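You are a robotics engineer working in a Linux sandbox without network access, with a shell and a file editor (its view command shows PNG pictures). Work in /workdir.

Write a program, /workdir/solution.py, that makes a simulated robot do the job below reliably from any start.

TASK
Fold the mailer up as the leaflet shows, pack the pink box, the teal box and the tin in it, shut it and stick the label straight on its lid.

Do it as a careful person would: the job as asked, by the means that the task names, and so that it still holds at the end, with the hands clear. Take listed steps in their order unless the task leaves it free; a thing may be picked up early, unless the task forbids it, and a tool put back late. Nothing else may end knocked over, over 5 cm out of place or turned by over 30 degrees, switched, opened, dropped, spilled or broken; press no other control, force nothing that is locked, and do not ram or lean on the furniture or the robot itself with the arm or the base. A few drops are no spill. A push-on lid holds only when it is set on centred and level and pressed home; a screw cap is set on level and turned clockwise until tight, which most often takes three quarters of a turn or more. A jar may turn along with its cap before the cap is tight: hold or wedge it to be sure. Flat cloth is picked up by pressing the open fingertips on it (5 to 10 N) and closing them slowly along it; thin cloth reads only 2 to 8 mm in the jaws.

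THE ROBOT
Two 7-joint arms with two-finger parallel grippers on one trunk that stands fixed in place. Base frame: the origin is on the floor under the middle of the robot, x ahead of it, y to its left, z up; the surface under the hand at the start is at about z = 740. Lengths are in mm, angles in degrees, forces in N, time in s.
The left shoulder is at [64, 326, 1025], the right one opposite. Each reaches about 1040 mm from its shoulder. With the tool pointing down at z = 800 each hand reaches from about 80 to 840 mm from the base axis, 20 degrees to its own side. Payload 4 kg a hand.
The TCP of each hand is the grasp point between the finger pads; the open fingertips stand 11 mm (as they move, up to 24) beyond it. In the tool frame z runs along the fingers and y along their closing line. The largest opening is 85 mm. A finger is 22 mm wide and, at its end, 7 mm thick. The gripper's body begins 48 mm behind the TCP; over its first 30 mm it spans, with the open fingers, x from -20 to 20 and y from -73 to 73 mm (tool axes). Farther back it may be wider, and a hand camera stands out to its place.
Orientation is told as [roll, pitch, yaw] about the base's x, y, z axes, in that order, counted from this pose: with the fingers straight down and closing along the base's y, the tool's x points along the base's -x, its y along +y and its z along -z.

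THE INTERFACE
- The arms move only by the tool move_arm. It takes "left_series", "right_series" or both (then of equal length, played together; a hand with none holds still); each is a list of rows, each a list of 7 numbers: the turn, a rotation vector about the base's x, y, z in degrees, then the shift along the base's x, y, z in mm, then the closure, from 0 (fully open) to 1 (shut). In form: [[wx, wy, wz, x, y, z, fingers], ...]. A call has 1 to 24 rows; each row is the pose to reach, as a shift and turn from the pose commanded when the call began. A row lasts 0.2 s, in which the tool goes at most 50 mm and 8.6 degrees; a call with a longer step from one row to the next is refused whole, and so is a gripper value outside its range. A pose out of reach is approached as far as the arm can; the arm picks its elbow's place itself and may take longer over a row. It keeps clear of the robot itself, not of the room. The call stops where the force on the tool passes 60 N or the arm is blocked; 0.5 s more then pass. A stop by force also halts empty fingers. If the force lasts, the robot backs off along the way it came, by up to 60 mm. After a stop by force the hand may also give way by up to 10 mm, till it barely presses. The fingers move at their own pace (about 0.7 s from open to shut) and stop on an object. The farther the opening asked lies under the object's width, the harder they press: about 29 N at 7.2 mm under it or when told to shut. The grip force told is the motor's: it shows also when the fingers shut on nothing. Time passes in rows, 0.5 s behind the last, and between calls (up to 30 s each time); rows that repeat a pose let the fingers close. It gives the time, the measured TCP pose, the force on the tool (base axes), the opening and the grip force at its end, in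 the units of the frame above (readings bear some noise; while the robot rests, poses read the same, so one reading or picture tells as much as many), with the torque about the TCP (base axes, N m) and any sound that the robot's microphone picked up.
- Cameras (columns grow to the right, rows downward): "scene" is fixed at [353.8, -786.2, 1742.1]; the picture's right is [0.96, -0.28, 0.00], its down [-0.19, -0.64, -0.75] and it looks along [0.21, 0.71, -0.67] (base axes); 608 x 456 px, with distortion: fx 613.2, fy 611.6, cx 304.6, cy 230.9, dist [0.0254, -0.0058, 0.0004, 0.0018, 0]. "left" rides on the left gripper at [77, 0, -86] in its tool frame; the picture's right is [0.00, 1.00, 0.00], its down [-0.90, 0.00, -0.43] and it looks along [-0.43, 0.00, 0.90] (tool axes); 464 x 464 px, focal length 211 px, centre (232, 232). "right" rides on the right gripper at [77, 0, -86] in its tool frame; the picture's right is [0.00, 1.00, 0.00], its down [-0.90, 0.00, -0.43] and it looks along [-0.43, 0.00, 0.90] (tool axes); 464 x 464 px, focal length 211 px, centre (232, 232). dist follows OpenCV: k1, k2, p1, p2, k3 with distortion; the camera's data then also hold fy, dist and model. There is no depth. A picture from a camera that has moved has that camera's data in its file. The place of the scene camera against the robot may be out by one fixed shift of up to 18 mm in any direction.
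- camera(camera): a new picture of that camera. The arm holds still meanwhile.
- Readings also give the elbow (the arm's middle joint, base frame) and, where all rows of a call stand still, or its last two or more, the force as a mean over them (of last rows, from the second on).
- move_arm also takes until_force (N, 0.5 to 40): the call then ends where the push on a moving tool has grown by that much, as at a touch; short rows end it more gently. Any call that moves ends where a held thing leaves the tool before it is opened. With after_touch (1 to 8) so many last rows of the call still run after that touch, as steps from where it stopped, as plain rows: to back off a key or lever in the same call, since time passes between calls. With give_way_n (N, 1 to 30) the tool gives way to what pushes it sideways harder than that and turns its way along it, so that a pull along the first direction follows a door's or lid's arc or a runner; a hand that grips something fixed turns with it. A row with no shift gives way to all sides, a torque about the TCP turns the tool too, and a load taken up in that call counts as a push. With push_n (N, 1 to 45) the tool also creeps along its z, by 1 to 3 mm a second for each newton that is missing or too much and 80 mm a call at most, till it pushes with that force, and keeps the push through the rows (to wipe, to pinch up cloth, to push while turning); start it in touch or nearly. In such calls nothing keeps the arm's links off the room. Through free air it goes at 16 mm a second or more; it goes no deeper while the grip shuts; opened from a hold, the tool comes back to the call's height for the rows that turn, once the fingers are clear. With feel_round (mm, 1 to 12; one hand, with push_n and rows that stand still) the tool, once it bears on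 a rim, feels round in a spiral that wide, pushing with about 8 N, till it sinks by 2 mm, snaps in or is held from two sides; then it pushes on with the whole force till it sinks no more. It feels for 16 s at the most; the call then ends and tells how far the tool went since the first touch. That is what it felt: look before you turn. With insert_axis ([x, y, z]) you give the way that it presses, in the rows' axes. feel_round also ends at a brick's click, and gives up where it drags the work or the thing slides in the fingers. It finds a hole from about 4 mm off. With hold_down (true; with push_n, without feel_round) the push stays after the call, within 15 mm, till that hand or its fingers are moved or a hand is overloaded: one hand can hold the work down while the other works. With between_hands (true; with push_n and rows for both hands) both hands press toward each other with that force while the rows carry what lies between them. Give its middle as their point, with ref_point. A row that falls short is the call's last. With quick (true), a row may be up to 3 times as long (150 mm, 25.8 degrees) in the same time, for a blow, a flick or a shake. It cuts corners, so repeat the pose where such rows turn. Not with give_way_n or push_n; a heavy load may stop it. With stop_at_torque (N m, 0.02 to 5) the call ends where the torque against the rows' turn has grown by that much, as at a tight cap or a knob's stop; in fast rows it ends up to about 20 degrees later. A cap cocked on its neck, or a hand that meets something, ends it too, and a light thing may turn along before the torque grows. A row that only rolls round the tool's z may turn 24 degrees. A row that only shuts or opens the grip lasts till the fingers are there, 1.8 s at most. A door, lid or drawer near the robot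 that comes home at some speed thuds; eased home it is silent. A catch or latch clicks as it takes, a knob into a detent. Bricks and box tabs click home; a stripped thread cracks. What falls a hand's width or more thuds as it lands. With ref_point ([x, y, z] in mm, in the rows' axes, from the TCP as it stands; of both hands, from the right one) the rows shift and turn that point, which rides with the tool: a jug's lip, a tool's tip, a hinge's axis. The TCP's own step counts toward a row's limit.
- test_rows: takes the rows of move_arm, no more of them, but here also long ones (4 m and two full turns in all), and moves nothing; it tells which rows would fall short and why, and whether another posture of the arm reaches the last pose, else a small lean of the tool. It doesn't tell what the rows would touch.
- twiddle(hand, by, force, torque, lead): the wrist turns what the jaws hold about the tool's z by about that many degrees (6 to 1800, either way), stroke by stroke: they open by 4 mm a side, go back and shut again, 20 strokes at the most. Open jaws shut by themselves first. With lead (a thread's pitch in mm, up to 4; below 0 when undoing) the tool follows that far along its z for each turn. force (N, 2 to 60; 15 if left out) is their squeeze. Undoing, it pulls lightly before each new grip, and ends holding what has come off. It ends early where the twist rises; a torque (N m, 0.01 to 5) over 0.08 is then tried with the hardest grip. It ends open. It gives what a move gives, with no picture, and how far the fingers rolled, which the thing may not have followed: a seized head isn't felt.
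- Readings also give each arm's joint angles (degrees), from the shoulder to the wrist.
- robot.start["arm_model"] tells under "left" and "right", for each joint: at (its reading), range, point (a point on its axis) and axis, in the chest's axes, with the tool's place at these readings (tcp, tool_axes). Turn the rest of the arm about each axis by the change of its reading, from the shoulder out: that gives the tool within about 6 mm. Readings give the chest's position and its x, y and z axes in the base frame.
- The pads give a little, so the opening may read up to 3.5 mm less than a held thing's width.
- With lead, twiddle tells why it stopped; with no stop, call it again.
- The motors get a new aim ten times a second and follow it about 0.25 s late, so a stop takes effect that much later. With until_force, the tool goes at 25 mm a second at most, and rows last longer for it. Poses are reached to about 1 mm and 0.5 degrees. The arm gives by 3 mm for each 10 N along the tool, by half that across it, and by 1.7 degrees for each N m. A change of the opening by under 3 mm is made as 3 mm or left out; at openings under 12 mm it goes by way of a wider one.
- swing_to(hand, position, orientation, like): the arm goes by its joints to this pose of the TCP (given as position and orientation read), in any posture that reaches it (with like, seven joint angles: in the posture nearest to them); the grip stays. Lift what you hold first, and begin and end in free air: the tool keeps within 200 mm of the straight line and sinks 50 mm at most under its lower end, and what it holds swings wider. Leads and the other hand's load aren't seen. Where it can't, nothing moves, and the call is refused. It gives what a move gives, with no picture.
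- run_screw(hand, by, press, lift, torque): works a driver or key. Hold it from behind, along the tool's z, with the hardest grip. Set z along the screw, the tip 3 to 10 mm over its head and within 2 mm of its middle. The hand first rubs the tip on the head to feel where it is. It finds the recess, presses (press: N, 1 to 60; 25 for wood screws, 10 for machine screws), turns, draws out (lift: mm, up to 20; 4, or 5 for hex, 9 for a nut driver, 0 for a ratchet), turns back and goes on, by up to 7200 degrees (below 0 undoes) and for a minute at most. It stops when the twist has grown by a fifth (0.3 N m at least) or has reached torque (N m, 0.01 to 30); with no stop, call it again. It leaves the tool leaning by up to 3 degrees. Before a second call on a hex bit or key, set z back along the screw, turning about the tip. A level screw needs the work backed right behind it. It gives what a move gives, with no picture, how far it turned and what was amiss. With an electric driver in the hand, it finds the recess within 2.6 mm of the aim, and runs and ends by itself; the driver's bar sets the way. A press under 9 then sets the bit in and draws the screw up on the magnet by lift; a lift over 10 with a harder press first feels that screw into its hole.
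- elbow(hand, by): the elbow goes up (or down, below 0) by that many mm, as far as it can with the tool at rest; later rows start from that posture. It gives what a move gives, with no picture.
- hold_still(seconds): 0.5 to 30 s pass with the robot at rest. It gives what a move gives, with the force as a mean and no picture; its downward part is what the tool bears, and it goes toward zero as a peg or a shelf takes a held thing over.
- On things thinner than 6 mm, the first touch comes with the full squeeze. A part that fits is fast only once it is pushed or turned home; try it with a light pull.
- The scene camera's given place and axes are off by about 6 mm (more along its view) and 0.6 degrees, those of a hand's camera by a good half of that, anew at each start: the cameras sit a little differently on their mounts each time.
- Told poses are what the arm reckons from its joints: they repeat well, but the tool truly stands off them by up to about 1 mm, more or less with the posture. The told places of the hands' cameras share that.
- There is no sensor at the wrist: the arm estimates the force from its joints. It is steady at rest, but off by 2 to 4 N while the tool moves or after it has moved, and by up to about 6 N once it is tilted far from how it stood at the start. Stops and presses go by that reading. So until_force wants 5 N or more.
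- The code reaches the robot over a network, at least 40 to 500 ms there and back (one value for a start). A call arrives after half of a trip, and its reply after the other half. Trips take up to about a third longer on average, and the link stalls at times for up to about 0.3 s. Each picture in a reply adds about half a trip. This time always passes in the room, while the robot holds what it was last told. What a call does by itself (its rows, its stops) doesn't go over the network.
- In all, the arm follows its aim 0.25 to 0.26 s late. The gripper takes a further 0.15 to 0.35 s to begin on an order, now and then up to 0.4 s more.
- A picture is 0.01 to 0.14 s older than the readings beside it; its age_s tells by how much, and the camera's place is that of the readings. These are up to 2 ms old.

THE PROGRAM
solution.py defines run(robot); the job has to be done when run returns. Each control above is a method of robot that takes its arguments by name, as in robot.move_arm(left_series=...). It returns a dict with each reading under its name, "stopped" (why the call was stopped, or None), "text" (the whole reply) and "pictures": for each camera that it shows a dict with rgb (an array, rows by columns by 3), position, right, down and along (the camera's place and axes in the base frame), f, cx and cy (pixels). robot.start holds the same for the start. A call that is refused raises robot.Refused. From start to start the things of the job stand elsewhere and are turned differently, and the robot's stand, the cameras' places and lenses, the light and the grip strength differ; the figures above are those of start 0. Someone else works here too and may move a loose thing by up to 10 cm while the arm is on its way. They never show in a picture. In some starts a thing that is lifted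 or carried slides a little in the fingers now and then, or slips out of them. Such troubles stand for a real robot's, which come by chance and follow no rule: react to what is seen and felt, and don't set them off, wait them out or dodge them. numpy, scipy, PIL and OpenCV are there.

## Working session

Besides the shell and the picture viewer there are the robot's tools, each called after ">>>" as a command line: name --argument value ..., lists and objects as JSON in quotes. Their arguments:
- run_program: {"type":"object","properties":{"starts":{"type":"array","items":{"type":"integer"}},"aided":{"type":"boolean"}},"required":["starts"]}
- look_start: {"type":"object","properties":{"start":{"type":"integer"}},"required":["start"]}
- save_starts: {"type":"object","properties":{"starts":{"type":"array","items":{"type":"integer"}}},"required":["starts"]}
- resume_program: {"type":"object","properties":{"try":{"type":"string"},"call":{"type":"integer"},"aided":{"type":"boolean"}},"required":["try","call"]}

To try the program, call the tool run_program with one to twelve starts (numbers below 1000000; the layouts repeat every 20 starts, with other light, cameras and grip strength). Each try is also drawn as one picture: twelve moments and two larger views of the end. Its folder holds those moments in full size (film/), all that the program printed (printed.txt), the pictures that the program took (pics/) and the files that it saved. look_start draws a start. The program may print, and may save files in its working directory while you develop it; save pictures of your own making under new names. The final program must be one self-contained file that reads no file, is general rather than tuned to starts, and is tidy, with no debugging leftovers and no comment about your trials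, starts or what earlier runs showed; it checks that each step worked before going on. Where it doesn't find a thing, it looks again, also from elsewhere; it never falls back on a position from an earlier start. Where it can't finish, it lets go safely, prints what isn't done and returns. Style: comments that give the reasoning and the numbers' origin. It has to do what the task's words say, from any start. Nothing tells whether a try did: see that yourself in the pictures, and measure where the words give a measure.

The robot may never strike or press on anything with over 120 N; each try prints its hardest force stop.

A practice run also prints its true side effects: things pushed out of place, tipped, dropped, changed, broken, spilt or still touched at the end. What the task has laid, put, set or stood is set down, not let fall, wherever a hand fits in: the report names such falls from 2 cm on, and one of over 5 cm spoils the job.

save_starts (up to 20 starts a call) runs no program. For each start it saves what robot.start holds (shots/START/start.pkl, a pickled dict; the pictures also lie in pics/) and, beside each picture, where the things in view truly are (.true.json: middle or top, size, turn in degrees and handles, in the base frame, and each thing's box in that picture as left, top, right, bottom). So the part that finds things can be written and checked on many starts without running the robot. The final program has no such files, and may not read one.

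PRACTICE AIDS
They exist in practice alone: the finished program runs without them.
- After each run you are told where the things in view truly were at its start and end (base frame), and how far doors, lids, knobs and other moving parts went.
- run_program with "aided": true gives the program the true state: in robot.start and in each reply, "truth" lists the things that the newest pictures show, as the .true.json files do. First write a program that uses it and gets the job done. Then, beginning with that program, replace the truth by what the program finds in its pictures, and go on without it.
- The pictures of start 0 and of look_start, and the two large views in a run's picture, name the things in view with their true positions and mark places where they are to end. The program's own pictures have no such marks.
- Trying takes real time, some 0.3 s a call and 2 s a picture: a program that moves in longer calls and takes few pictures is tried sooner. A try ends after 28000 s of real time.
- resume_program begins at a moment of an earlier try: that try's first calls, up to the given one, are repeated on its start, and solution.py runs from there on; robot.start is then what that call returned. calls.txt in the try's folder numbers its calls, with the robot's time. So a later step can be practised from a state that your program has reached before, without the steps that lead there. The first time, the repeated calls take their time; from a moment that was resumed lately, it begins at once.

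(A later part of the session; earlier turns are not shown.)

```bash
cd /workdir && cat src/d_fold.py src/e_move.py
```

```text
# ------------------------------------------------------------ working on the card
#
# A crease springs back to about 0.6 of the angle it was bent to, so every wall and flap
# is bent far past its place. The blank weighs next to nothing: while one hand bends, the
# other holds. The arm gives about 0.4 mm for each newton, so a pose that lies 5 mm inside
# the card presses on it with 10 to 15 N. The places in the poses come from the panels'
# sizes above, half the card's thickness (1.5) and the finger's (22 wide, 7 thick); the
# leans keep the gripper's body and camera off the table, the lid and the other hand.

def viewpoint(box, side, heading):
    """Above one end of the box, the box in the part of the picture that the fingers leave free."""
    p = box.at((side * 130, -45, 255))
    camera = vec(cos(heading), sin(heading), 0)
    fingers = unit(box.at((0, 10, 20)) - 45 * camera - p)
    return Pose(p, spin(lean_and_heading(tool(fingers, camera))[0]) @ upright(heading), 60)


def check_grip(hand, low, high, what):
    if not low <= hand.gap <= high:
        raise Trouble(f'the {hand.name} hand missed {what} (its jaws read {hand.gap:.1f} mm)')


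class Ear(namedtuple('Ear', 'box side wall camera', defaults=[1])):
    """Poses for work on an ear, the only edge of the flat blank that is easy to get hold of."""

    def holding(self, z, x=45, y=-20):
        """For the other hand, on the floor panel."""
        return self.box.tip((-self.side * x, y, 4.5 + z), leaning(-self.side, 8, 0, -self.side * X))

    def at_end(self, out, z):
        R = leaning(self.side, 7, 0, self.camera * self.wall * Y)
        return self.box.pad((self.side * (133 + out), self.wall * 69, z), R, 51, self.side * X)

    def lifting(self, bite=5):
        """The pad presses into the 43 mm long ear's end and takes it along by friction."""
        def at(angle):
            return self.at_end((43 - bite) * cos(angle) - 43, (43 - bite) * sin(angle) + min(3, 0.3 * angle))

        return [self.at_end(8, 8), self.at_end(7, 0), at(0), *sweep(at, 0, 80, step=5), self.at_end(-30, 58)]

    def flattening(self):
        """The shut fingertips' edge takes a raised ear down again, 30 mm from its crease."""
        def at(angle):
            return self.box.tip((self.side * (83 + 30 * cos(angle)), self.wall * 69, 3 + 30 * sin(angle)),
                                leaning(self.side, 0, 0, self.camera * self.wall * Y))

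        return [*[at(70).raised(35)] * 4, *sweep(at, 70, -6, step=10), *[at(-6)] * 8, at(0).raised(60)]

    def pinch(self, wall_angle, ear_angle=0, gap=0, slant=68, out=0, sink=0):
        along = vec(0, self.wall * cos(wall_angle), sin(wall_angle))
        across = self.side * X * cos(ear_angle) + np.cross(self.wall * X, along) * sin(ear_angle)
        point = vec(self.side * (90 + out), self.wall * 49.5, 1.5 - sink) + 17 * across + 21 * along
        return self.box.tip(point, pinching(along, across, slant, self.camera), gap)


def take_ear(hand, ear, flat, slant, then=()):
    """Pinch an ear upright, lifting it first if it is `flat`. The other hand stays on the floor panel."""
    holder = hand.rig.hands[-hand.side]
    around, shut = ear.pinch(0, 80, 76, slant, out=4), ear.pinch(0, 80, 0, slant)
    holder.reach([ear.holding(10), ear.holding(70)])
    holder.go(ear.holding(-9), step=6)
    for bite in (5, 7.5) if flat else (0,):     # the second try allows for a fit that is 2 mm out
        if flat:
            lift = ear.lifting(bite)
            regrip = hand.arm.hop(lift[-1], around, 70, back=35)
            hand.reach([*lift, *regrip, *then])
            hand.go(*lift[1:3], step=3)
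            hand.go(*lift[3:], step=10)
            hand.go(*regrip)
        else:
            hand.reach([around, *then], back=35)
        hand.go(*[shut] * 5)
        if hand.gap > 1.6:
            break
    check_grip(hand, 1.6, 4.6, 'the ear')


def bend_wall(rig, box, wall, flat):
    """Bend the front or back wall up by its left ear."""
    left, right, ear = rig.hands[LEFT], rig.hands[RIGHT], Ear(box, LEFT, wall)
    # The ear is straightened as the wall rises, which keeps the wrist off the table. It is bent past
    # straight: turned in by even 10 degrees, it wedges on the side flap when the wall is laid over.
    rise = sweep(ear.pinch, (0, 80), (5, 65), (35, 45), (65, 20), (85, 0), (85, -22), (85, 0))
    over = sweep(lambda angle: ear.pinch(angle, sink=1), 85, 124)
    loose = ear.pinch(72, gap=17)
    leave = sweep(ear.pinch, 124, 72) + [loose] * 4 + [loose.backed(60).raised(10)]
    take_ear(left, ear, flat, 68, rise + over + leave)
    left.go(*rise)
    right.go(ear.holding(70), ear.holding(120, 215, -35))
    left.go(*over, *over[-1:] * 8, *leave, step=15)


def crease_wall(rig, box, wall, standing):
    """Lay a wall that stands at an angle over onto the floor panel, so that it stays upright."""
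    left, right = rig.hands[LEFT], rig.hands[RIGHT]
    start = min(standing - 10, 75)

    def face(angle, radius, off):
        return (wall * (49.5 + radius * cos(angle) + 1.5 * sin(angle) + off),
                1.5 + radius * sin(angle) - 1.5 * cos(angle))

    if wall == BACK:
        def hold(z):
            return box.tip((-162, 0, 5.3 + z), leaning(LEFT, 12, 0, -X))

        def push(angle, x=-30, radius=43, out=8, back=8, off=0):
            return box.tip((x, *face(angle, radius, off)), leaning(RIGHT, out, -back, Y), spot=-11 * X)

        # The lid stands on this wall: sweep it over by its top first, then slide down to the wall.
        swept = ([push(start, 40, 172, 35, 0, off=25)]
                 + sweep(lambda angle: push(angle, 40, 172, 35, 0), start, 130, step=5)
                 + sweep(push, (130, 40, 172, 35, 0), (132, -30, 43, 8, 8), step=10))
        clear = push(80, 40, 120, 35, 0, off=40)
        back, press = 0, 15
    else:
        def hold(z):
            return box.tip((-35, 18, 5 + z), leaning(LEFT, 20, 12))

        def push(angle, off=0):
            return box.tip((45, *face(angle, 42, off + 7)), leaning(RIGHT, 8, 12, X)).raised(1)

        swept = [push(start, off=25)] + sweep(push, start, 132, step=5)
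        clear = push(80, off=40).raised(40)
        back, press = 70, 13

    def flatten(angle):
        return push(angle).raised(-np.interp(angle, (100, 124, 132, 150, 161), (1, 2, 3, 9, 12)))

    down, up = sweep(flatten, 132, 163, step=3), sweep(flatten, 163, 100, step=4) + [clear]
    left.reach([hold(10), hold(10).backed(back)], back=back)
    left.go(hold(-press), step=6)
    right.reach(swept + down + up)
    right.go(*swept, *down)
    rig.pause(6)    # the crease creeps under load
    right.go(*up, step=15)
    left.go(hold(10).backed(80))


def wall_grip(box, side, z, gap=0):
    return box.tip((side * 35, -49.5, z), leaning(side, 12, 0, side * X), gap)


def take_front_wall(rig, box, side, then=()):
    """Pinch the front wall low down: that fixes the box and can carry it."""
    hand = rig.hands[side]
    hand.reach([wall_grip(box, side, 70, 30), wall_grip(box, side, 16, 30), *then])
    hand.go(wall_grip(box, side, 16, 30), *[wall_grip(box, side, 16)] * 5, step=15)
    check_grip(hand, 1.6, 4.6, 'the front wall')
    return hand


def leave_front_wall(hand, box):
    side = hand.side
    hand.go(wall_grip(box, side, 16), *[wall_grip(box, side, 16, 26)] * 4, wall_grip(box, side, 100, 26),
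            step=20)


def ear_push(box, side, wall, angle, radius=None, off=0):
    """The shut fingertips behind an ear; the edge of theirs that bears changes as the ear turns."""
    if radius is None:
        radius = np.interp(angle, (0, 70, 90, 110, 150), (30, 33, 27, 25, 32))
    x = 95.4 + radius * cos(angle) + 1.5 * sin(angle)
    inward = radius * sin(angle) - 1.5 * cos(angle) - off + np.interp(angle, (70, 110), (-11, 11))
    front = np.interp(angle, (0, 80), (0, 18)) if wall == BACK else 0   # keeps the hand off the lid
    return box.tip((side * x, wall * (49.5 - inward), 13), leaning(side, 40, front))


def fold_ears(rig, box, side):
    hand = rig.hands[side]
    for wall in (BACK, FRONT):
        def push(angle):
            return ear_push(box, side, wall, angle)

        behind = ear_push(box, side, wall, 0, 26, 38)
        inward, outward = sweep(push, 0, 152, step=8), sweep(push, 152, 55, step=10)
        hand.reach([behind, *inward], CLEAR if wall == BACK else 90, back=70)
        hand.go(push(0), *inward, step=10)
        rig.pause(3)
        hand.go(*outward, outward[-1].backed(80), step=20)


def scoop_side(rig, box, side, held):
    """Tip the box, gripped when it lay at `held`, so that a finger gets under the side flap; raise that."""
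    hand, holder = rig.hands[side], rig.hands[-side]

    def tipped(angle):
        return wall_grip(held.hinged(vec(0, 51, 0), -angle * X), -side, 15)

    def finger(out, z):
        return box.pad((side * (93.5 + out), -32, z), leaning(side, 40, 0), 51, side * X)

    def lifting(angle):
        return finger(86 * cos(angle), 7 + 86 * sin(angle) - 6 * min(1, angle / 45))

    holder.go(*sweep(tipped, 0, 12, step=3))
    hand.reach([finger(112, 20), lifting(88)], 90)
    hand.go(finger(112, 7), finger(86, 7), *sweep(lifting, 0, 20, step=5), step=6)
    holder.go(*sweep(tipped, 12, 0, step=3), wall_grip(held, -side, 12))
    hand.go(*sweep(lifting, 20, 88, step=5), finger(20, 90), finger(50, 130), step=12)


def rolling(box, side, x, z, out, gap=58):
    return box.pad((side * x, -2, z + 1), leaning(side, out, 5), gap, -side * X)


def roll_side(rig, box, side, curled):
    """Roll the side flap over the ears, squeeze it into a double wall and press its tab home."""
    hand = rig.hands[side]

    def keys(*rows):
        return [rolling(box, side, *row) for row in rows]

    def astride(z, gap):
        return box.tip((side * 91.5, -2, z), leaning(side, 0, 5), gap)

    def on_top(z):
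        return box.tip((side * 90, 0, z), leaning(side, 0, 6))

    if curled:  # from an earlier roll: the outer finger has to stand it up before the inner one bears
        up = keys((90, 66, 25, 70), (36, 70, 25, 70), (58, 62, 25, 44))
        over = keys((57, 48, 12, 42), (60, 24, 0, 38))
    else:       # the inner finger leads the flap's end up, over and down; the outer one arrives outside
        up = keys((200, 46, 25), *[(99.7 + 92 * cos(a) + 1.5 * sin(a), 92 * sin(a) - 1.5 * cos(a) - 1.5, 25)
                                   for a in (33, 42, 52, 62, 72, 82, 90)], (80, 88, 25), (64, 77, 25))
        over = keys((57, 67, 22), (57, 56, 18), (58, 46, 12), (60, 36, 6), (61, 23, 0))
    hand.reach(up + over, 130)
    hand.go(*up[1:], step=8)
    hand.go(*over, *[astride(22, 38)] * 3, step=6, turn=4)
    # The tab scrapes over the floor on its last 15 mm: a low grip that lifts a little eases it.
    # Sinking again leads the tab into its slot, and a push on the wall's top clicks it home.
    clicks = rig.clicks
    for lift in (3, 6, 3):
        hand.go(*[astride(12, 32)] * 3, *[astride(12, 20)] * 2, *[astride(12 + lift, 0)] * 7, step=25)
        if 12 < hand.gap < 25:
            continue
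        check_grip(hand, 7, 12, 'the inner wall')   # outer wall, ears and inner wall are 3 mm each
        hand.go(*[astride(7, 0)] * 4, *[astride(9, 34)] * 5, astride(90, 34), *[on_top(90)] * 4, on_top(60))
        hand.go(*[on_top(42)] * 3, step=3)
        hand.go(on_top(90), *[astride(90, 34)] * 3)
        if rig.clicks > clicks:
            return
    raise Trouble('its tab did not click home')


def bend_wings(rig, box):
    """Pinch both wings of the upright lid and swing them in, one hand holding for the other."""
    def on_wing(side, angle, gap=0):
        along = vec(side * cos(angle), -sin(angle), 0)
        return box.tip(vec(side * 82, 50.5, 106) + 20 * along, pinching(along, Z, 55, -1), gap)

    def swung(side, *angles):
        return sweep(lambda angle: on_wing(side, angle), *angles)

    for side, hand in rig.hands.items():
        hand.reach([on_wing(side, 0, 34), *swung(side, 0, 132, 68)], back=50)
    rig.together(lambda side: [on_wing(side, 0)] * 5)
    for hand in rig.hands.values():
        check_grip(hand, 1.6, 4.6, 'a wing')
    for side in (RIGHT, LEFT):
        rig.hands[side].go(*swung(side, 0, 132), *[on_wing(side, 132)] * 8, *swung(side, 132, 68))
    rig.together(lambda side: [on_wing(side, 68, 17)] * 4 + [on_wing(side, 68, 17).backed(70)])


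def crease_wings(rig, box):
    """Slide the jaws over lid and wing and squeeze the wing flat: then it rests past square."""
    def astride(side, x, gap, behind=54.5, z=104):
        return box.tip((side * x, behind - gap / 2, z), leaning(side, 35, 0, side * X), gap)

    for side, hand in rig.hands.items():
        hand.reach([astride(side, 130, 28), astride(side, 68, 28)], back=40)
    rig.together(lambda side: [astride(side, 68, 28)], step=6)
    rig.together(lambda side: [astride(side, 68, 20)] * 3 + [astride(side, 68, 13, 53)] * 3
                 + [astride(side, 68, 8, 52).opened(3)] * 13)
    # A wing that still sprang against its finger would drag the box along: it needs 39 mm to stand free.
    rig.together(lambda side: [astride(side, 68, gap) for gap in (16, 28, 42, 58) for _ in range(3)]
                 + [astride(side, 130, 58)], step=8)
    rig.together(lambda side: [astride(side, 175, 58, z=170)])


def on_side_wall(box, side, z):
    return box.tip((side * 97.5, 0, 50 + z), leaning(side, 20, 0, side * X), 66)


def hold_side_wall(rig, box, side=LEFT):
    """A hand presses on the top of its side wall, outside of the lid's way."""
    hand = rig.hands[side]
    hand.reach([on_side_wall(box, side, 8)], back=60)
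    hand.go(*[on_side_wall(box, side, -15)] * 3, step=4)


def leave_side_wall(rig, box, side=LEFT):
    rig.hands[side].go(on_side_wall(box, side, 5), on_side_wall(box, side, 5).backed(90))


def bend_tuck(rig, box):
    """Bend the tuck flap only so far that it keeps the spring that later holds the lid down."""
    hand = rig.hands[RIGHT]

    def on_tuck(angle, gap=0):
        along = vec(0, -sin(angle), cos(angle))
        return box.tip(vec(15, 51.5, 146) + 20 * along, pinching(along, X, 40, -1), gap)

    bend, unbend = sweep(on_tuck, 0, 100, step=5), sweep(on_tuck, 100, 48)
    hold_side_wall(rig, box)
    hand.reach([on_tuck(0, 34), *bend, *unbend], 250, back=50)
    hand.go(*[on_tuck(0)] * 5)
    check_grip(hand, 1.6, 4.6, 'the tuck flap')
    hand.go(*bend, *bend[-1:] * 10, *unbend, *[on_tuck(48, 17)] * 4, on_tuck(48, 17).backed(60))
    leave_side_wall(rig, box)


def shut_lid(rig, box, bent, tucked):
    """Hold lid and tuck flap in a V between the jaws and lead the flap in behind the front wall."""
    hand = rig.hands[RIGHT]
    slope = 88.5 if bent < 8 else 90 - bent     # a lid that has been down before stays half shut

    def on_lid(angle, along, off):
        return vec(49.5 - along * cos(angle) + off * sin(angle), 50.6 + along * sin(angle) + off * cos(angle))

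    def on_flap(angle, flap, along):
        return on_lid(angle, 95.5 + along * cos(flap) + 1.5 * sin(flap), 1.5 * cos(flap) - along * sin(flap))

    def jaws(y, z, pitch, gap=24, finger=-1):
        toward = finger * vec(0, sin(pitch), cos(pitch))
        return box.pad((20, y, z), leaning(RIGHT, 12, 90 - pitch, X), gap, toward, ahead=2.3)

    def vee(angle):
        """The lower pad bears on the flap, which is bent to 130 degrees, 26 mm from its crease."""
        return *on_flap(angle, 130, 26), angle + np.interp(angle, (15, 45, 88.5), (35, 25, 0)), 24

    def on_top(angle, pitch=80, gap=46, off=1.5):
        return jaws(*on_lid(angle, 69.5, off), pitch, gap, 1)

    if bent < 25:
        keys = [(*on_lid(slope, along, off), slope, 24) for along, off in ((145, -15), (100, -16))]
    else:   # pressed from above, such a lid would give before its flap: gather that in by its end
        y, z = on_flap(slope, tucked, 42)
        keys = [(y - 8, z + 50, 90, 85), (y - 8, z - 9, 90, 85), (y, z - 9, 90, 78),
                (*on_flap(slope, slope + 45, 42) - (0, 8), 85, 66)]
    down = [jaws(*keys[0]), *sweep(jaws, *keys, vee(slope), step=5)]
    swing = sweep(lambda angle: jaws(*vee(angle)), slope, 15, step=4)
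    # With the flap's end behind the wall, the lower finger steps out and the upper one presses on.
    let_in = sweep(on_top, (15, 50, 24), (13, 80, 46), step=5)
    hold_side_wall(rig, box)
    hand.reach(down + swing + let_in, 250)
    hand.go(*down)
    hand.go(*swing)
    hand.go(*let_in)
    hand.go(on_top(6), *[on_top(0, off=-1)] * 3, *[on_top(0, off=-6)] * 8, on_top(10), step=3)
    hand.go(on_top(0, off=90))
    leave_side_wall(rig, box)


# ------------------------------------------------------ making room, moving the blank
#
# Outlines, in the mailer's frame, of what the hands sweep while they fold: below the height
# of the label feeder, and below that of the things to be packed (with a lane behind the lid).

HANDS_ZONE = prism([(-385, -105), (-385, 105), (-265, 138), (215, 135), (275, 118), (302, 16),
                    (302, -50), (270, -195), (200, -235), (-265, -135)], 0, 1)
LOW_ZONES = (prism(mirrored((275, -130), (275, 130)), 0, 1), prism(mirrored((185, 0), (185, 300)), 0, 1))
HUB = vec(0, 35, 0)     # middle of the smallest circle round the blank, close to its centre of mass


def low_zones(*frames):
    return [frame.at(zone) for frame in frames for zone in LOW_ZONES]


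def rim(solids):
    """Points round what the solids cover of the table, 15 mm apart."""
    covered = np.uint8(Map.distance(solids) == 0)
    contours = cv2.findContours(covered, cv2.RETR_EXTERNAL, cv2.CHAIN_APPROX_NONE)[0]
    j, i = np.vstack(contours)[::3, 0].T
    return np.c_[Map.XS[i], Map.YS[j], np.full(len(i), TABLE)]


def crowding(table, points):
    """Grows as the points come within 20 mm of an obstacle, and fast once they are in it."""
    return (np.maximum(0, 20 - table.clearance(points)) ** 2).sum(axis=-1)


def work_place(table, state, items, xs, ideal):
    """Where the mailer should lie: clear of obstacles, with few items in the way, near the `ideal`.

    Both arms reach all that they have to with the box between 20 mm right and 100 mm left.
    """
    square = Frame.on_table(*ideal, SQUARE)
    outline = square.local(rim([square.at(HANDS_ZONE),
                                *mailer_solids({**state, 'x': ideal[0], 'y': ideal[1], 'yaw': SQUARE})]))

    def cost(place):
        box = Frame.on_table(*place, SQUARE)
        return (crowding(table, box.at(outline)) / 10 + np.abs(np.subtract(place, ideal)) @ (1, 0.2)
                + 8 * (Map.away(low_zones(box), items.values()) <= 35).sum())

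    x, y = min(product(xs, range(-20, 101, 10)), key=cost)
    return Frame.on_table(x, y, SQUARE)


def route(table, state, goal):
    """Frames that lead the mailer to the goal: straight, or turning it where there is room."""
    box = frame_of(state)
    outline = box.local(rim(mailer_solids(state))) - HUB
    start, turn = np.r_[box.at(HUB)[:2], state['yaw']], wrap(SQUARE - state['yaw'])
    ways = []
    for turn in (turn, turn - 360 * np.sign(turn)):
        end = np.r_[goal.at(HUB)[:2], start[2] + turn]
        ways.append([start, end])
        for x, y in product(np.arange(table.edge + 45, 680, 25), range(-120, 170, 25)):
            ways.append([start, (x, y, start[2]), (x, y, end[2]), end])

    def stops(keys):
        return np.array(sweep(vec, *np.array(keys) * (1, 1, 3), step=15)) / (1, 1, 3)

    def cost(keys):
        x, y, yaw = stops(keys).T[..., None]
        points = np.stack([x + cos(yaw) * outline[:, 0] - sin(yaw) * outline[:, 1],
                           y + sin(yaw) * outline[:, 0] + cos(yaw) * outline[:, 1]], axis=-1)
        return len(x) + crowding(table, points).sum() / 100

    return [Frame.on_table(*stop).shifted(*-HUB) for stop in stops(min(ways, key=cost))]


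def choose_ear(rig, table, state, items, walls, frames):
    """The hand and ear with which the blank gets farthest along the frames, and how many it passes."""
    box = frame_of(state)

    def drawback(choice):
        hand, ear = choice
        end, held = ear.at_end(0, 0).p, ear.holding(0).p
        room = min([table.clearance(end[None])[0]]
                   + [np.hypot(item['x'] - end[0], item['y'] - end[1]) for item in items.values()])
        return (10 * max(0, 60 - room)                                  # for the open finger
                + max(0, 60 + hand.side * (end[1] - held[1]))           # arms should not cross
                - 100 * (state['ear', ear.side, ear.wall] > 30) - 40 * (ear.side == LEFT))

    choices = sorted([(hand, Ear(box, side, wall, camera)) for hand, side, wall, camera
                      in product(rig.hands.values(), (LEFT, RIGHT), walls, (1, -1))], key=drawback)
    for (low, high), share in product(((-np.inf, 100), (100, 250)), (1, 0.7, 0.4, 0.2)):
        count = max(1, round(share * len(frames)))
        for hand, ear in (choice for choice in choices if low <= drawback(choice) < high):
            poses = [ear._replace(box=frame).pinch(0, 80, slant=90) for frame in [box] + frames[:count]]
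            if (hand.best_room(ear.lifting()[::9] + poses) > 8
                    and rig.hands[-hand.side].best_room([ear.holding(0)]) > 8):
                return hand, ear, count
    raise Trouble('no ear of the blank can be reached')


def drag_by_ear(hand, ear, flat, frames):
    """Pressed fingertips would hold the blank to the table as fast as to themselves: it needs a handle."""
    holder, there = hand.rig.hands[-hand.side], ear._replace(box=frames[-1])
    # As the jaws open, the ear springs back against one of them and sets the blank back by 8 mm.
    way = [ear._replace(box=frame).pinch(0, 80, slant=90) for frame in frames]
    way.append(there.pinch(0, 80, slant=90, out=8))
    take_ear(hand, ear, flat, 90, way)
    away = [ear.holding(15), ear.holding(90, 100)]  # from the other wrist, if the arm can
    if holder.arm.room(holder.read('joint angles'), holder.aim, away) > 5:
        holder.go(*away)
    holder.reach([holder.parking()])
    hand.go(*way, *[way[-1].opened(76)] * 5, hand.arm.lifted(way[-1].opened(76), 100))
    if ear.side == RIGHT:   # left raised, it would prop its wall off the floor panel
        hand.go(*there.flattening(), step=15)
    hand.reach([hand.parking()])


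def drag_by_wall(rig, box, frames):
    way = [wall_grip(frame, RIGHT, 16) for frame in frames]
    hand = take_front_wall(rig, box, RIGHT, way)
    hand.go(*way)
    leave_front_wall(hand, frames[-1])
```

```bash
cd /workdir && cat src/g_label.py; cat x_slip.py; cat x_.py | tail -3; cat src/z_dev.py
```

```text
# ------------------------------------------------------------------------ the label
#
# Its frame has x along the lines of print and y toward the feeder. The 20 mm in front of
# the feeder's bar are free to take and bend easily.

FEEDER_TOP = 75.5           # the label's height over the table while it is on the feeder
LID_TOP = 53                # the back wall's 49 mm and the card of the floor and the lid
LABEL_PLACE = (19, 1.5, 0)  # the leaflet shows it right of the lid's middle


class LabelGrip(namedtuple('LabelGrip', 'corner skew camera')):
    """A pinch at a front corner, where the label peels easiest; the fingers point `skew` inward."""

    def at(self, frame, height, pitch, gap=0, off=0, ahead=0):
        """The free strip is bent up by `pitch`; the fingers' nearer corner keeps off the bend."""
        bend = spin(-X * pitch)
        R = bend @ spin(Z * self.corner * self.skew) @ tool(Y, self.camera * X)
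        strip = vec(0, -8 - 6 * sin(self.skew), off)
        return frame.tip(vec(self.corner * 30, -10 + ahead, height) + bend @ strip, R, gap)

    def peeling(self, feeder):
        def at(*values, **options):
            return self.at(feeder, FEEDER_TOP, *values, **options)

        return [at(25, 24, off=-2), at(25), *sweep(at, 25, 68, step=5)]

    def showing(self, place):
        return [self.at(place, LID_TOP + 100, 68), self.at(place, LID_TOP + 30, 12)]

    def laying(self, place):
        """The far edge, 40 mm from the bend, touches first and stays put while the rest comes down."""
        def at(z):
            return self.at(place, LID_TOP + z, 30, ahead=40 - np.sqrt(40 ** 2 - min(z, 20) ** 2))

        return sweep(at, 34, 5, step=4)

    def all_poses(self, feeder, place):
        return [*self.peeling(feeder), self.at(feeder, FEEDER_TOP + 70, 68), *self.showing(place),
                *self.laying(place), self.laying(place)[-1].backed(70)]


def choose_label_grip(rig, feeder, place):
    """The feeder stands on the right; which corner suits the arm depends on how it is turned."""
    best = (4, None, None)
    for side, skew, corner, camera in [*product([RIGHT], (15, 30, 0, 45), (RIGHT, LEFT), (1, -1)),
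                                       *product([LEFT], (30, 15, 45), [LEFT], (-1, 1))]:
        hand, grip = rig.hands[side], LabelGrip(corner, skew, camera)
        room = hand.best_room(grip.all_poses(feeder, place), 190)
        best = max(best, (room, hand, grip), key=lambda choice: choice[0])
        if room >= ROOM - 2:
            break
    if best[1] is None:
        raise Trouble('the label cannot be reached')
    return best[1:]


def peel_label(hand, grip, feeder):
    """Pull straight up and give the glue time: it yields to a steady 3 to 6 N, the jaws' hold to about 10."""
    around, shut, *bend = grip.peeling(feeder)
    hand.go(around, step=8)
    hand.go(*[shut] * 5)
    hand.go(*bend)
    for up in np.arange(1.5, 14, 1.5):      # each step adds about 3 N for as long as it holds
        for aside in (0, -1.5, -3, 0, 1.5):     # rocking helps to work it loose
            hand.go(grip.at(feeder.shifted(grip.corner * aside, 0, 0), FEEDER_TOP + up, 68,
                            ahead=min(0.6 * up, 2.5)))      # the wrist gives backward
            if hand.aim.p[2] - hand.pose.p[2] < 0.8:    # the arm's give tells a pull better than its force
                break
            hand.rig.pause(4)
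    if hand.go(grip.at(feeder, FEEDER_TOP + 70, 68), until_force=10):
        raise Trouble('the label does not come off')


def from_above(hand, place, height):
    """A picture with the camera, which sits 77 mm beside and 86 behind the TCP, right over the place."""
    R = place.R @ tool(-Z, -hand.side * X)
    hand.reach([Pose(place.at((0, 0, LID_TOP + height)) - R @ vec(77, 0, -86), R, 85)], 150)
    return hand.picture()


def label_in_hand(other, place):
    """Where to aim so that the label, as it sits in the fingers over the lid, lands on `place`."""
    def offset(state):
        return Frame((state['x'], state['y'], 0), spin(Z * state['yaw']))

    def solids(state):
        tilted = place.shifted(0, 0, LID_TOP + state['z']).hinged(vec(0, -10, 0), -X * state['tilt'])
        return [tilted.at(offset(state).at(SHEET))]

    shape = LABEL._replace(solids=solids)
    for height in (190, 230):
        views = [from_above(other, place, height)]
        state = search(shape, views, {'x': 0, 'y': 0, 'yaw': 0, 'z': 28, 'tilt': 19},   # it droops by 7
                       [{name: range(-15, 16, 3)} for name in ('x', 'y', 'yaw') * 2])
        state, quality = fit(shape, views, state, {**POSE_DOUBT, 'z': 4, 'tilt': 4})
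        if quality > 0.4:
            return Frame(place.at(offset(state).local(np.zeros(3))), place.R @ offset(state).R.T)
    raise Trouble('the label is not in the fingers')


def label_at(views, place):
    return next((state for state in sightings(LABEL, views, LID_TOP - 1)
                 if np.linalg.norm(frame_of(state).origin - place.origin) < 35), None)


def lay_label(hand, grip, place):
    """Lay it on the lid; the other hand holds it there while the finger under it pulls off the glue."""
    other = hand.rig.hands[-hand.side]

    def pressing(z):
        """On one finger's outer edge; the hand leans out, its camera behind, to leave the arms room."""
        return place.tip((-grip.corner * 12, 15, LID_TOP + z), leaning(other.side, 30, 0, Y),
                         spot=other.side * 7 * Y)

    for _ in range(3):
        hand.go(*grip.showing(place))
        aim = label_in_hand(other, place)
        other.reach([pressing(70), pressing(-10)], 150)
        hand.go(*grip.laying(aim), step=5)
        other.go(pressing(8))
        other.go(*[pressing(-10)] * 6, step=4)
        loose = grip.at(aim, LID_TOP + 5, 30, 10, off=5)
        hand.go(*[loose] * 5, loose.backed(40), step=3)
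        hand.go(loose.backed(70).opened(0))     # if the label has come along, it is held again
        other.go(pressing(70))
        if label_at([from_above(other, place, 190)], place):
            return
        other.reach([other.parking()])
    raise Trouble('the label does not stay on the lid')


def press_label(hand, place):
    """Dab it all over, the edge that was held last; rubbing would drag the box along."""
    def at(x, y, z):
        return place.tip((x, y, LID_TOP + z), leaning(hand.side, 0, 0))

    dabs = [at(x * way, y, z) for y, way in ((20, 1), (0, -1), (-20, 1))
            for x in (-28, -9.5, 9.5, 28) for z in (14, 2, -6, -6, 14)]
    hand.reach(dabs[::5], 130)
    hand.go(*dabs, dabs[-1].raised(70))


def slipping(drops):
    def EXPERIMENT(job):
        global carry_item
        c0=carry_item
        def carry(hand,name,grip,way,wide):
            if name not in drops: return c0(hand,name,grip,way,wide)
            x=drops.pop(name); hand.go(grip.opened(wide).backed(45),grip.opened(wide),*[grip]*5)
            a,b=way[2],way[3]; xa,xb=[job.box.local(p.p)[0] for p in (a,b)]
            at=a._replace(p=a.p+(b.p-a.p)*(x-xa)/(xb-xa))
            hand.go(*way[:3],at,*[at.opened(60)]*4); raise Trouble('let go on purpose')
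        carry_item=carry
        l0=job.look
        def look(*a,**k):
            r=l0(*a,**k); log('     ',*[f"{n[:4]} {job.box.local(t['centre']).round()} yaw {t['yaw']:.0f} tilt {t.get('tilt')}" for n in ITEMS for t in [TRUTH.get(n)] if t and t['n']>=job.rig.robot.n-1]); return r
        job.look=look
        try: job.pack(); job.shut()
        except Trouble as e: log('STOP',e)
    return EXPERIMENT
        except Trouble as e: log('STOP',e)
    return EXPERIMENT
EXPERIMENT=slipping({'pink box':-60,'teal box':-62,'tin':-58})
# ---- development only
import pickle, traceback, os, time
SHOTS, TRUTH, AT, LOG, EXPERIMENT = [], {}, {}, open('log.txt', 'w'), None
JOINTS = []
NAMES = {'front wall': 'front', 'back wall': 'back', 'lid': 'lid', 'tuck flap': 'tuck'}
for _sn, _s in (('left', -1), ('right', 1)):
    NAMES.update({f'{_sn} front ear': ('ear', _s, -1), f'{_sn} back ear': ('ear', _s, 1), f'{_sn} lid wing': ('wing', _s),
                  f'{_sn} outer wall': ('outer', _s), f'{_sn} wall top': ('top', _s), f'{_sn} inner wall': ('inner', _s)})
def log(*a): print(*a, file=LOG, flush=True)
_print = print
def print(*a, **k):
    _print(*a, **k)
    if not k: log('!!', *a)

class Spy:
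    def __init__(self, robot):
        self.r, self.start, self.Refused, self.tag, self.n, self.t = robot, robot.start, robot.Refused, 'start', 0, 0
        self.note(robot.start)
        for c in ('left', 'right'):
            if c in robot.start.get('pictures', {}): SHOTS.append(dict(tag='start', cam=c, pic=robot.start['pictures'][c], truth=dict(TRUTH), n=0))
    def note(self, rep):
        for t in rep.get('truth') or []: TRUTH[t['name']] = {**t, 'n': self.n}
        self.t = rep.get('t', self.t)
    def __getattr__(self, name):
        f = getattr(self.r, name)
        def call(**kw):
            try: rep = f(**kw)
            except self.Refused as e:
                log('   refused', name, e); raise
            self.n += 1; self.note(rep)
            if name == 'camera': SHOTS.append(dict(tag=self.tag, cam=kw['camera'], pic=rep['pictures'][kw['camera']], truth=dict(TRUTH), n=self.n))
            if name == 'swing_to': log(f'   swing {kw["hand"]} #{self.n}')
            if rep.get('stopped') or 'out of reach' in rep.get('text', ''): log(f'   stop #{self.n}', rep.get('stopped'), [l for l in rep['text'].split('\n') if 'reach' in l][:1])
            if name != 'camera': JOINTS.append((self.n, name, self.tag, [rep.get(h + '_joint angles') for h in ('left', 'right')], [(rep.get(h + '_position'), rep.get(h + '_orientation'), rep.get(h + '_contact_force'), rep.get(h + '_finger_gap')) for h in ('left', 'right')], kw))
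            if rep.get('heard'): log(f'   heard #{self.n}', rep['heard'])
            return rep
        return call

def instrument(job, spy):
    def short(n): return ''.join(w[0] for w in n.split())
    def terr(state, name, per=360):
        t = TRUTH.get(name)
        if not t: return f"{state['x']:.0f},{state['y']:.0f},{state['yaw']:.0f}"
        return f"{t['centre'][0]:.0f},{t['centre'][1]:.0f},{t['yaw']:.0f} err {state['x']-t['centre'][0]:.1f},{state['y']-t['centre'][1]:.1f},{wrap(state['yaw']-t['yaw'], per):.1f}" + (f" tilt {t['tilt']}" if t.get('tilt') else '')
    def wrapm(name, before=None, after=None):
        f = getattr(job, name)
        def g(*a, **k):
            if before: before(*a, **k)
            r = f(*a, **k)
            if after: after(r, *a, **k)
            return r
        setattr(job, name, g)
    def after_look(r, *a, **k):
        s = job.state; js = ''
        for n, key in NAMES.items():
            t = TRUTH.get('mailer ' + n, {}); tv = t.get('now'); old = '?' if t.get('n', 0) < spy.n - 2 else ''
            if key in dict(k.get('expect', a[1] if len(a) > 1 else ())) or (tv is not None and abs(tv - s[key]) > 8 and not old):
                js += f" {short(n)}={s[key]:.0f}" + (f"({tv:.0f}{old})" if tv is not None else '')
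        SHOTS[-1]['state'] = dict(s)
        log(f'  look #{spy.n} t={spy.t:.0f} q={QUAL[-1]:.2f}', terr(s, 'mailer'), js)
    def before_attempt(what, *a, **k):
        spy.tag = what; log(what, f'#{spy.n}'); dump()
    wrapm('look', after=after_look); wrapm('attempt', before=before_attempt)
    wrapm('find_item', after=lambda r, n, *v: log(f'  {n} #{spy.n}', terr(r, n, 90)))
    wrapm('find_label', after=lambda r, v: log(f'  label #{spy.n}', terr(r, 'label')))
    wrapm('label_on_lid', after=lambda r: log('  on lid', r and terr(r, 'label'), r and (job.box.local(frame_of(r).origin).round(1), round(r['yaw'] - job.state['yaw'], 1))))
    wrapm('survey', after=lambda r: log('  survey', terr(job.state, 'mailer'), job.table.edge, [h.mount.round(1) for h in job.hands.values()]))
    wrapm('bring_to', before=lambda goal, w: log('  goal', goal.origin[:2]))
    def dump():
        d = {k: v for k, v in vars(job).items() if k in ('state', 'items', 'label')}
        d.update(table=job.table and vars(job.table), places=[p and p.origin for p in (job.first_place, job.place)],
                 mounts=[h.mount for h in job.hands.values()], start={k: spy.start[k] for k in ('arm_model', 'chest position', 'chest axes')},
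                 aims=[tuple(h.aim) for h in job.hands.values()], looks=[h.table_look for h in job.hands.values()])
        AT[spy.n] = pickle.dumps({**d, 'table': None}); AT['table'] = d['table']
    def keep(name):
        def before(*a):
            log(f'== {name} {a} #{spy.n} t={spy.t:.0f}'); dump()
        wrapm(name, before=before)
    for name in ('lay_out', 'raise_back_wall', 'raise_front_wall', 'close_side', 'pack', 'shut', 'stick_label'): keep(name)

QUAL = [0]
_fit = fit
def fit(*a, **k):
    r = _fit(*a, **k); QUAL.append(r[1]); return r
_check = check_grip
def check_grip(hand, low, high, what):
    log(f'   grip {what} {hand.gap:.1f}'); _check(hand, low, high, what)
_lih = label_in_hand
def label_in_hand(view, place):
    r = _lih(view, place); t = TRUTH.get('label')
    log('   in hand', place.local(r.origin).round(1), spin_of(place.R.T @ r.R)[2].round(1), round(QUAL[-1], 2), t and ('true', place.local(t['centre']).round(0), round(wrap(t['yaw'] - spin_of(place.R)[2])))); return r
_ce = choose_ear
def choose_ear(*a):
    r = _ce(*a); log('  ear', r[0].name, r[1][1:], r[2], 'of', len(a[-1])); return r
_cl = choose_label_grip
def choose_label_grip(*a):
    r = _cl(*a); log('  label grip', r[0].name, r[1]); return r

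_Job, _run = Job, run
def run(robot):
    global Job
    spy = Spy(robot)
    def Job(robot):
        saved = pickle.loads(RESUME) if RESUME else None
        if saved: spy.start = {**spy.start, **saved['start']}
        job = _Job(robot); instrument(job, spy)
        if saved:
            job.state, job.items, job.label = saved['state'], saved['items'], saved['label']
            for s in [*job.items.values(), job.label]: s.setdefault('tipped', False)
            job.table = Map.__new__(Map); vars(job.table).update(saved['table'])
            job.first_place, job.place = [p if p is None else Frame.on_table(p[0], p[1], SQUARE) for p in saved['places']]
            for h, m, a in zip(job.hands.values(), saved['mounts'], saved['aims']): h.mount, h.aim = m, Pose(*a)
            for h, l in zip(job.hands.values(), saved.get('looks', [(MAT, 140)] * 2)): h.table_look = l
            for name in SKIP: setattr(job, name, lambda: None)
        if EXPERIMENT: EXPERIMENT(job); raise SystemExit
        return job
    try: _run(spy)
    except SystemExit: pass
    except Exception:
        log('CRASH', traceback.format_exc()); _print('CRASH', traceback.format_exc()[-200:])
    log('end', spy.n, spy.t)
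    pickle.dump(SHOTS, open('shots.pkl', 'wb')); pickle.dump(AT, open('at.pkl', 'wb')); pickle.dump(JOINTS, open('joints.pkl', 'wb'))
def tv(*names): return ' '.join(f"{''.join(w[0] for w in n.split())}={TRUTH.get('mailer '+n,{}).get('now',float('nan')):.0f}" for n in names)
```

```bash
cd /workdir && cp -r src src_104 && ls runs | tail -5 && cat runs/104*/log.txt | tail -50; cat jf.py; ls runs/104*/ runs/104*/film runs/104*/pics | head -70
```

```text
102_start1098
102_start325
102_start329
103_start325
104_start325
== pack () #0 t=627
pack the pink box #1
  pink box #3 575,354,-146 err 0.5,0.4,0.2
!! While trying to pack the pink box: let go on purpose
  look #10 t=651 q=0.83 568,21,-89 err 1.6,-1.1,0.5  fw=99(90)
      pink [-62.   2.  15.] yaw 179 tilt 0 teal [-361.  106.   12.] yaw -28 tilt 0 tin [-337.  -82.   10.] yaw 82 tilt 0
slide the pink box inward #11
   swing right #13
   stop #17 stopped in row 2 (left hand): the force on the tool changed by as much as was asked; the commanded pose now lies on the row's line, as far along as the tool got []
  look #22 t=676 q=0.83 582,26,-87 err 1.8,0.1,0.2  fw=99(90)
      pink [-36.  -3.  15.] yaw -176 tilt 0 teal [-353.  102.   12.] yaw -28 tilt 0 tin [-334.  -87.   10.] yaw 82 tilt 0
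pack the pink box #23
   grip the pink box 41.2
   grip the pink box 41.2
  look #32 t=699 q=0.82 583,24,-87 err 2.2,-0.9,0.8  fw=99(90)
      pink [44. 20. 15.] yaw -176 tilt 0 teal [-355.  105.   12.] yaw -28 tilt 0 tin [-338.  -84.   10.] yaw 82 tilt 0
put the box back #32
   grip the front wall 2.8
  look #39 t=716 q=0.83 566,23,-90 err 1.5,0.8,0.2 
      pink [47. 21. 15.] yaw -180 tilt 0 teal [-360.  100.   12.] yaw -28 tilt 0 tin [-331.  -87.   10.] yaw 82 tilt 0
pack the teal box #40
  teal box #42 666,384,-28 err 0.8,1.1,-0.5
!! While trying to pack the teal box: let go on purpose
  look #49 t=740 q=0.83 566,23,-90 err 2.1,-1.5,0.8  fw=99(90)
      pink [45. 20. 15.] yaw -180 tilt 0 teal [-63.  14.  15.] yaw -89 tilt 0 tin [-335.  -84.   10.] yaw 82 tilt 0
slide the teal box inward #50
   stop #54 stopped in row 2 (left hand): the force on the tool changed by as much as was asked; the commanded pose now lies on the row's line, as far along as the tool got []
  look #59 t=761 q=0.65 533,41,-88 err 1.6,-0.9,0.5  fw=99(90) l=2(17) tf=-2(50)
      pink [49. 25. 15.] yaw -178 tilt 0 teal [-61.  25.  15.] yaw -88 tilt 0 tin [-317.  -42.   10.] yaw 82 tilt 0
   swing right #61
STOP the teal box is not to be seen
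end 73 793.0
"""jf.py run a b: poses and forces per call"""
import pickle, numpy as np, sys
J=pickle.load(open(f'runs/{sys.argv[1]}/joints.pkl','rb'))
for n,name,tag,j,p,kw in J:
    if int(sys.argv[2])<=n<=int(sys.argv[3]):
        print(n,name[:4],tag[:14],'L',*np.round(p[0][0]).astype(int),np.round(p[0][2]).astype(int),p[0][3],'R',*np.round(p[1][0]).astype(int),np.round(p[1][2]).astype(int),p[1][3],''.join(k[0] for k in kw if 'series' in k), max([len(v) for k,v in kw.items() if 'series' in k] or [0]))
runs/104_start325/:
at.pkl
calls.txt
film
film.png
joints.pkl
log.txt
pics
printed.txt
shots.pkl
solution.py

runs/104_start325/film:
00_626s.png
01_626s.png
02_661s.png
03_661s.png
04_697s.png
05_697s.png
06_734s.png
07_734s.png
08_776s.png
09_776s.png
10_794s.png
11_794s.png

runs/104_start325/pics:
239_right.json
239_right.png
242_left.json
242_left.png
249_left.json
249_left.png
262_left.json
262_left.png
273_left.json
273_left.png
279_left.json
279_left.png
280_right.json
280_right.png
283_left.json
283_left.png
291_left.json
291_left.png
301_left.json
301_left.png
306_left.json
306_left.png
307_right.json
307_right.png
309_left.json
309_left.png
310_right.json
310_right.png
312_left.json
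312_left.png
313_right.json
313_right.png
315_left.json
315_left.png
316_right.json
316_right.png
```

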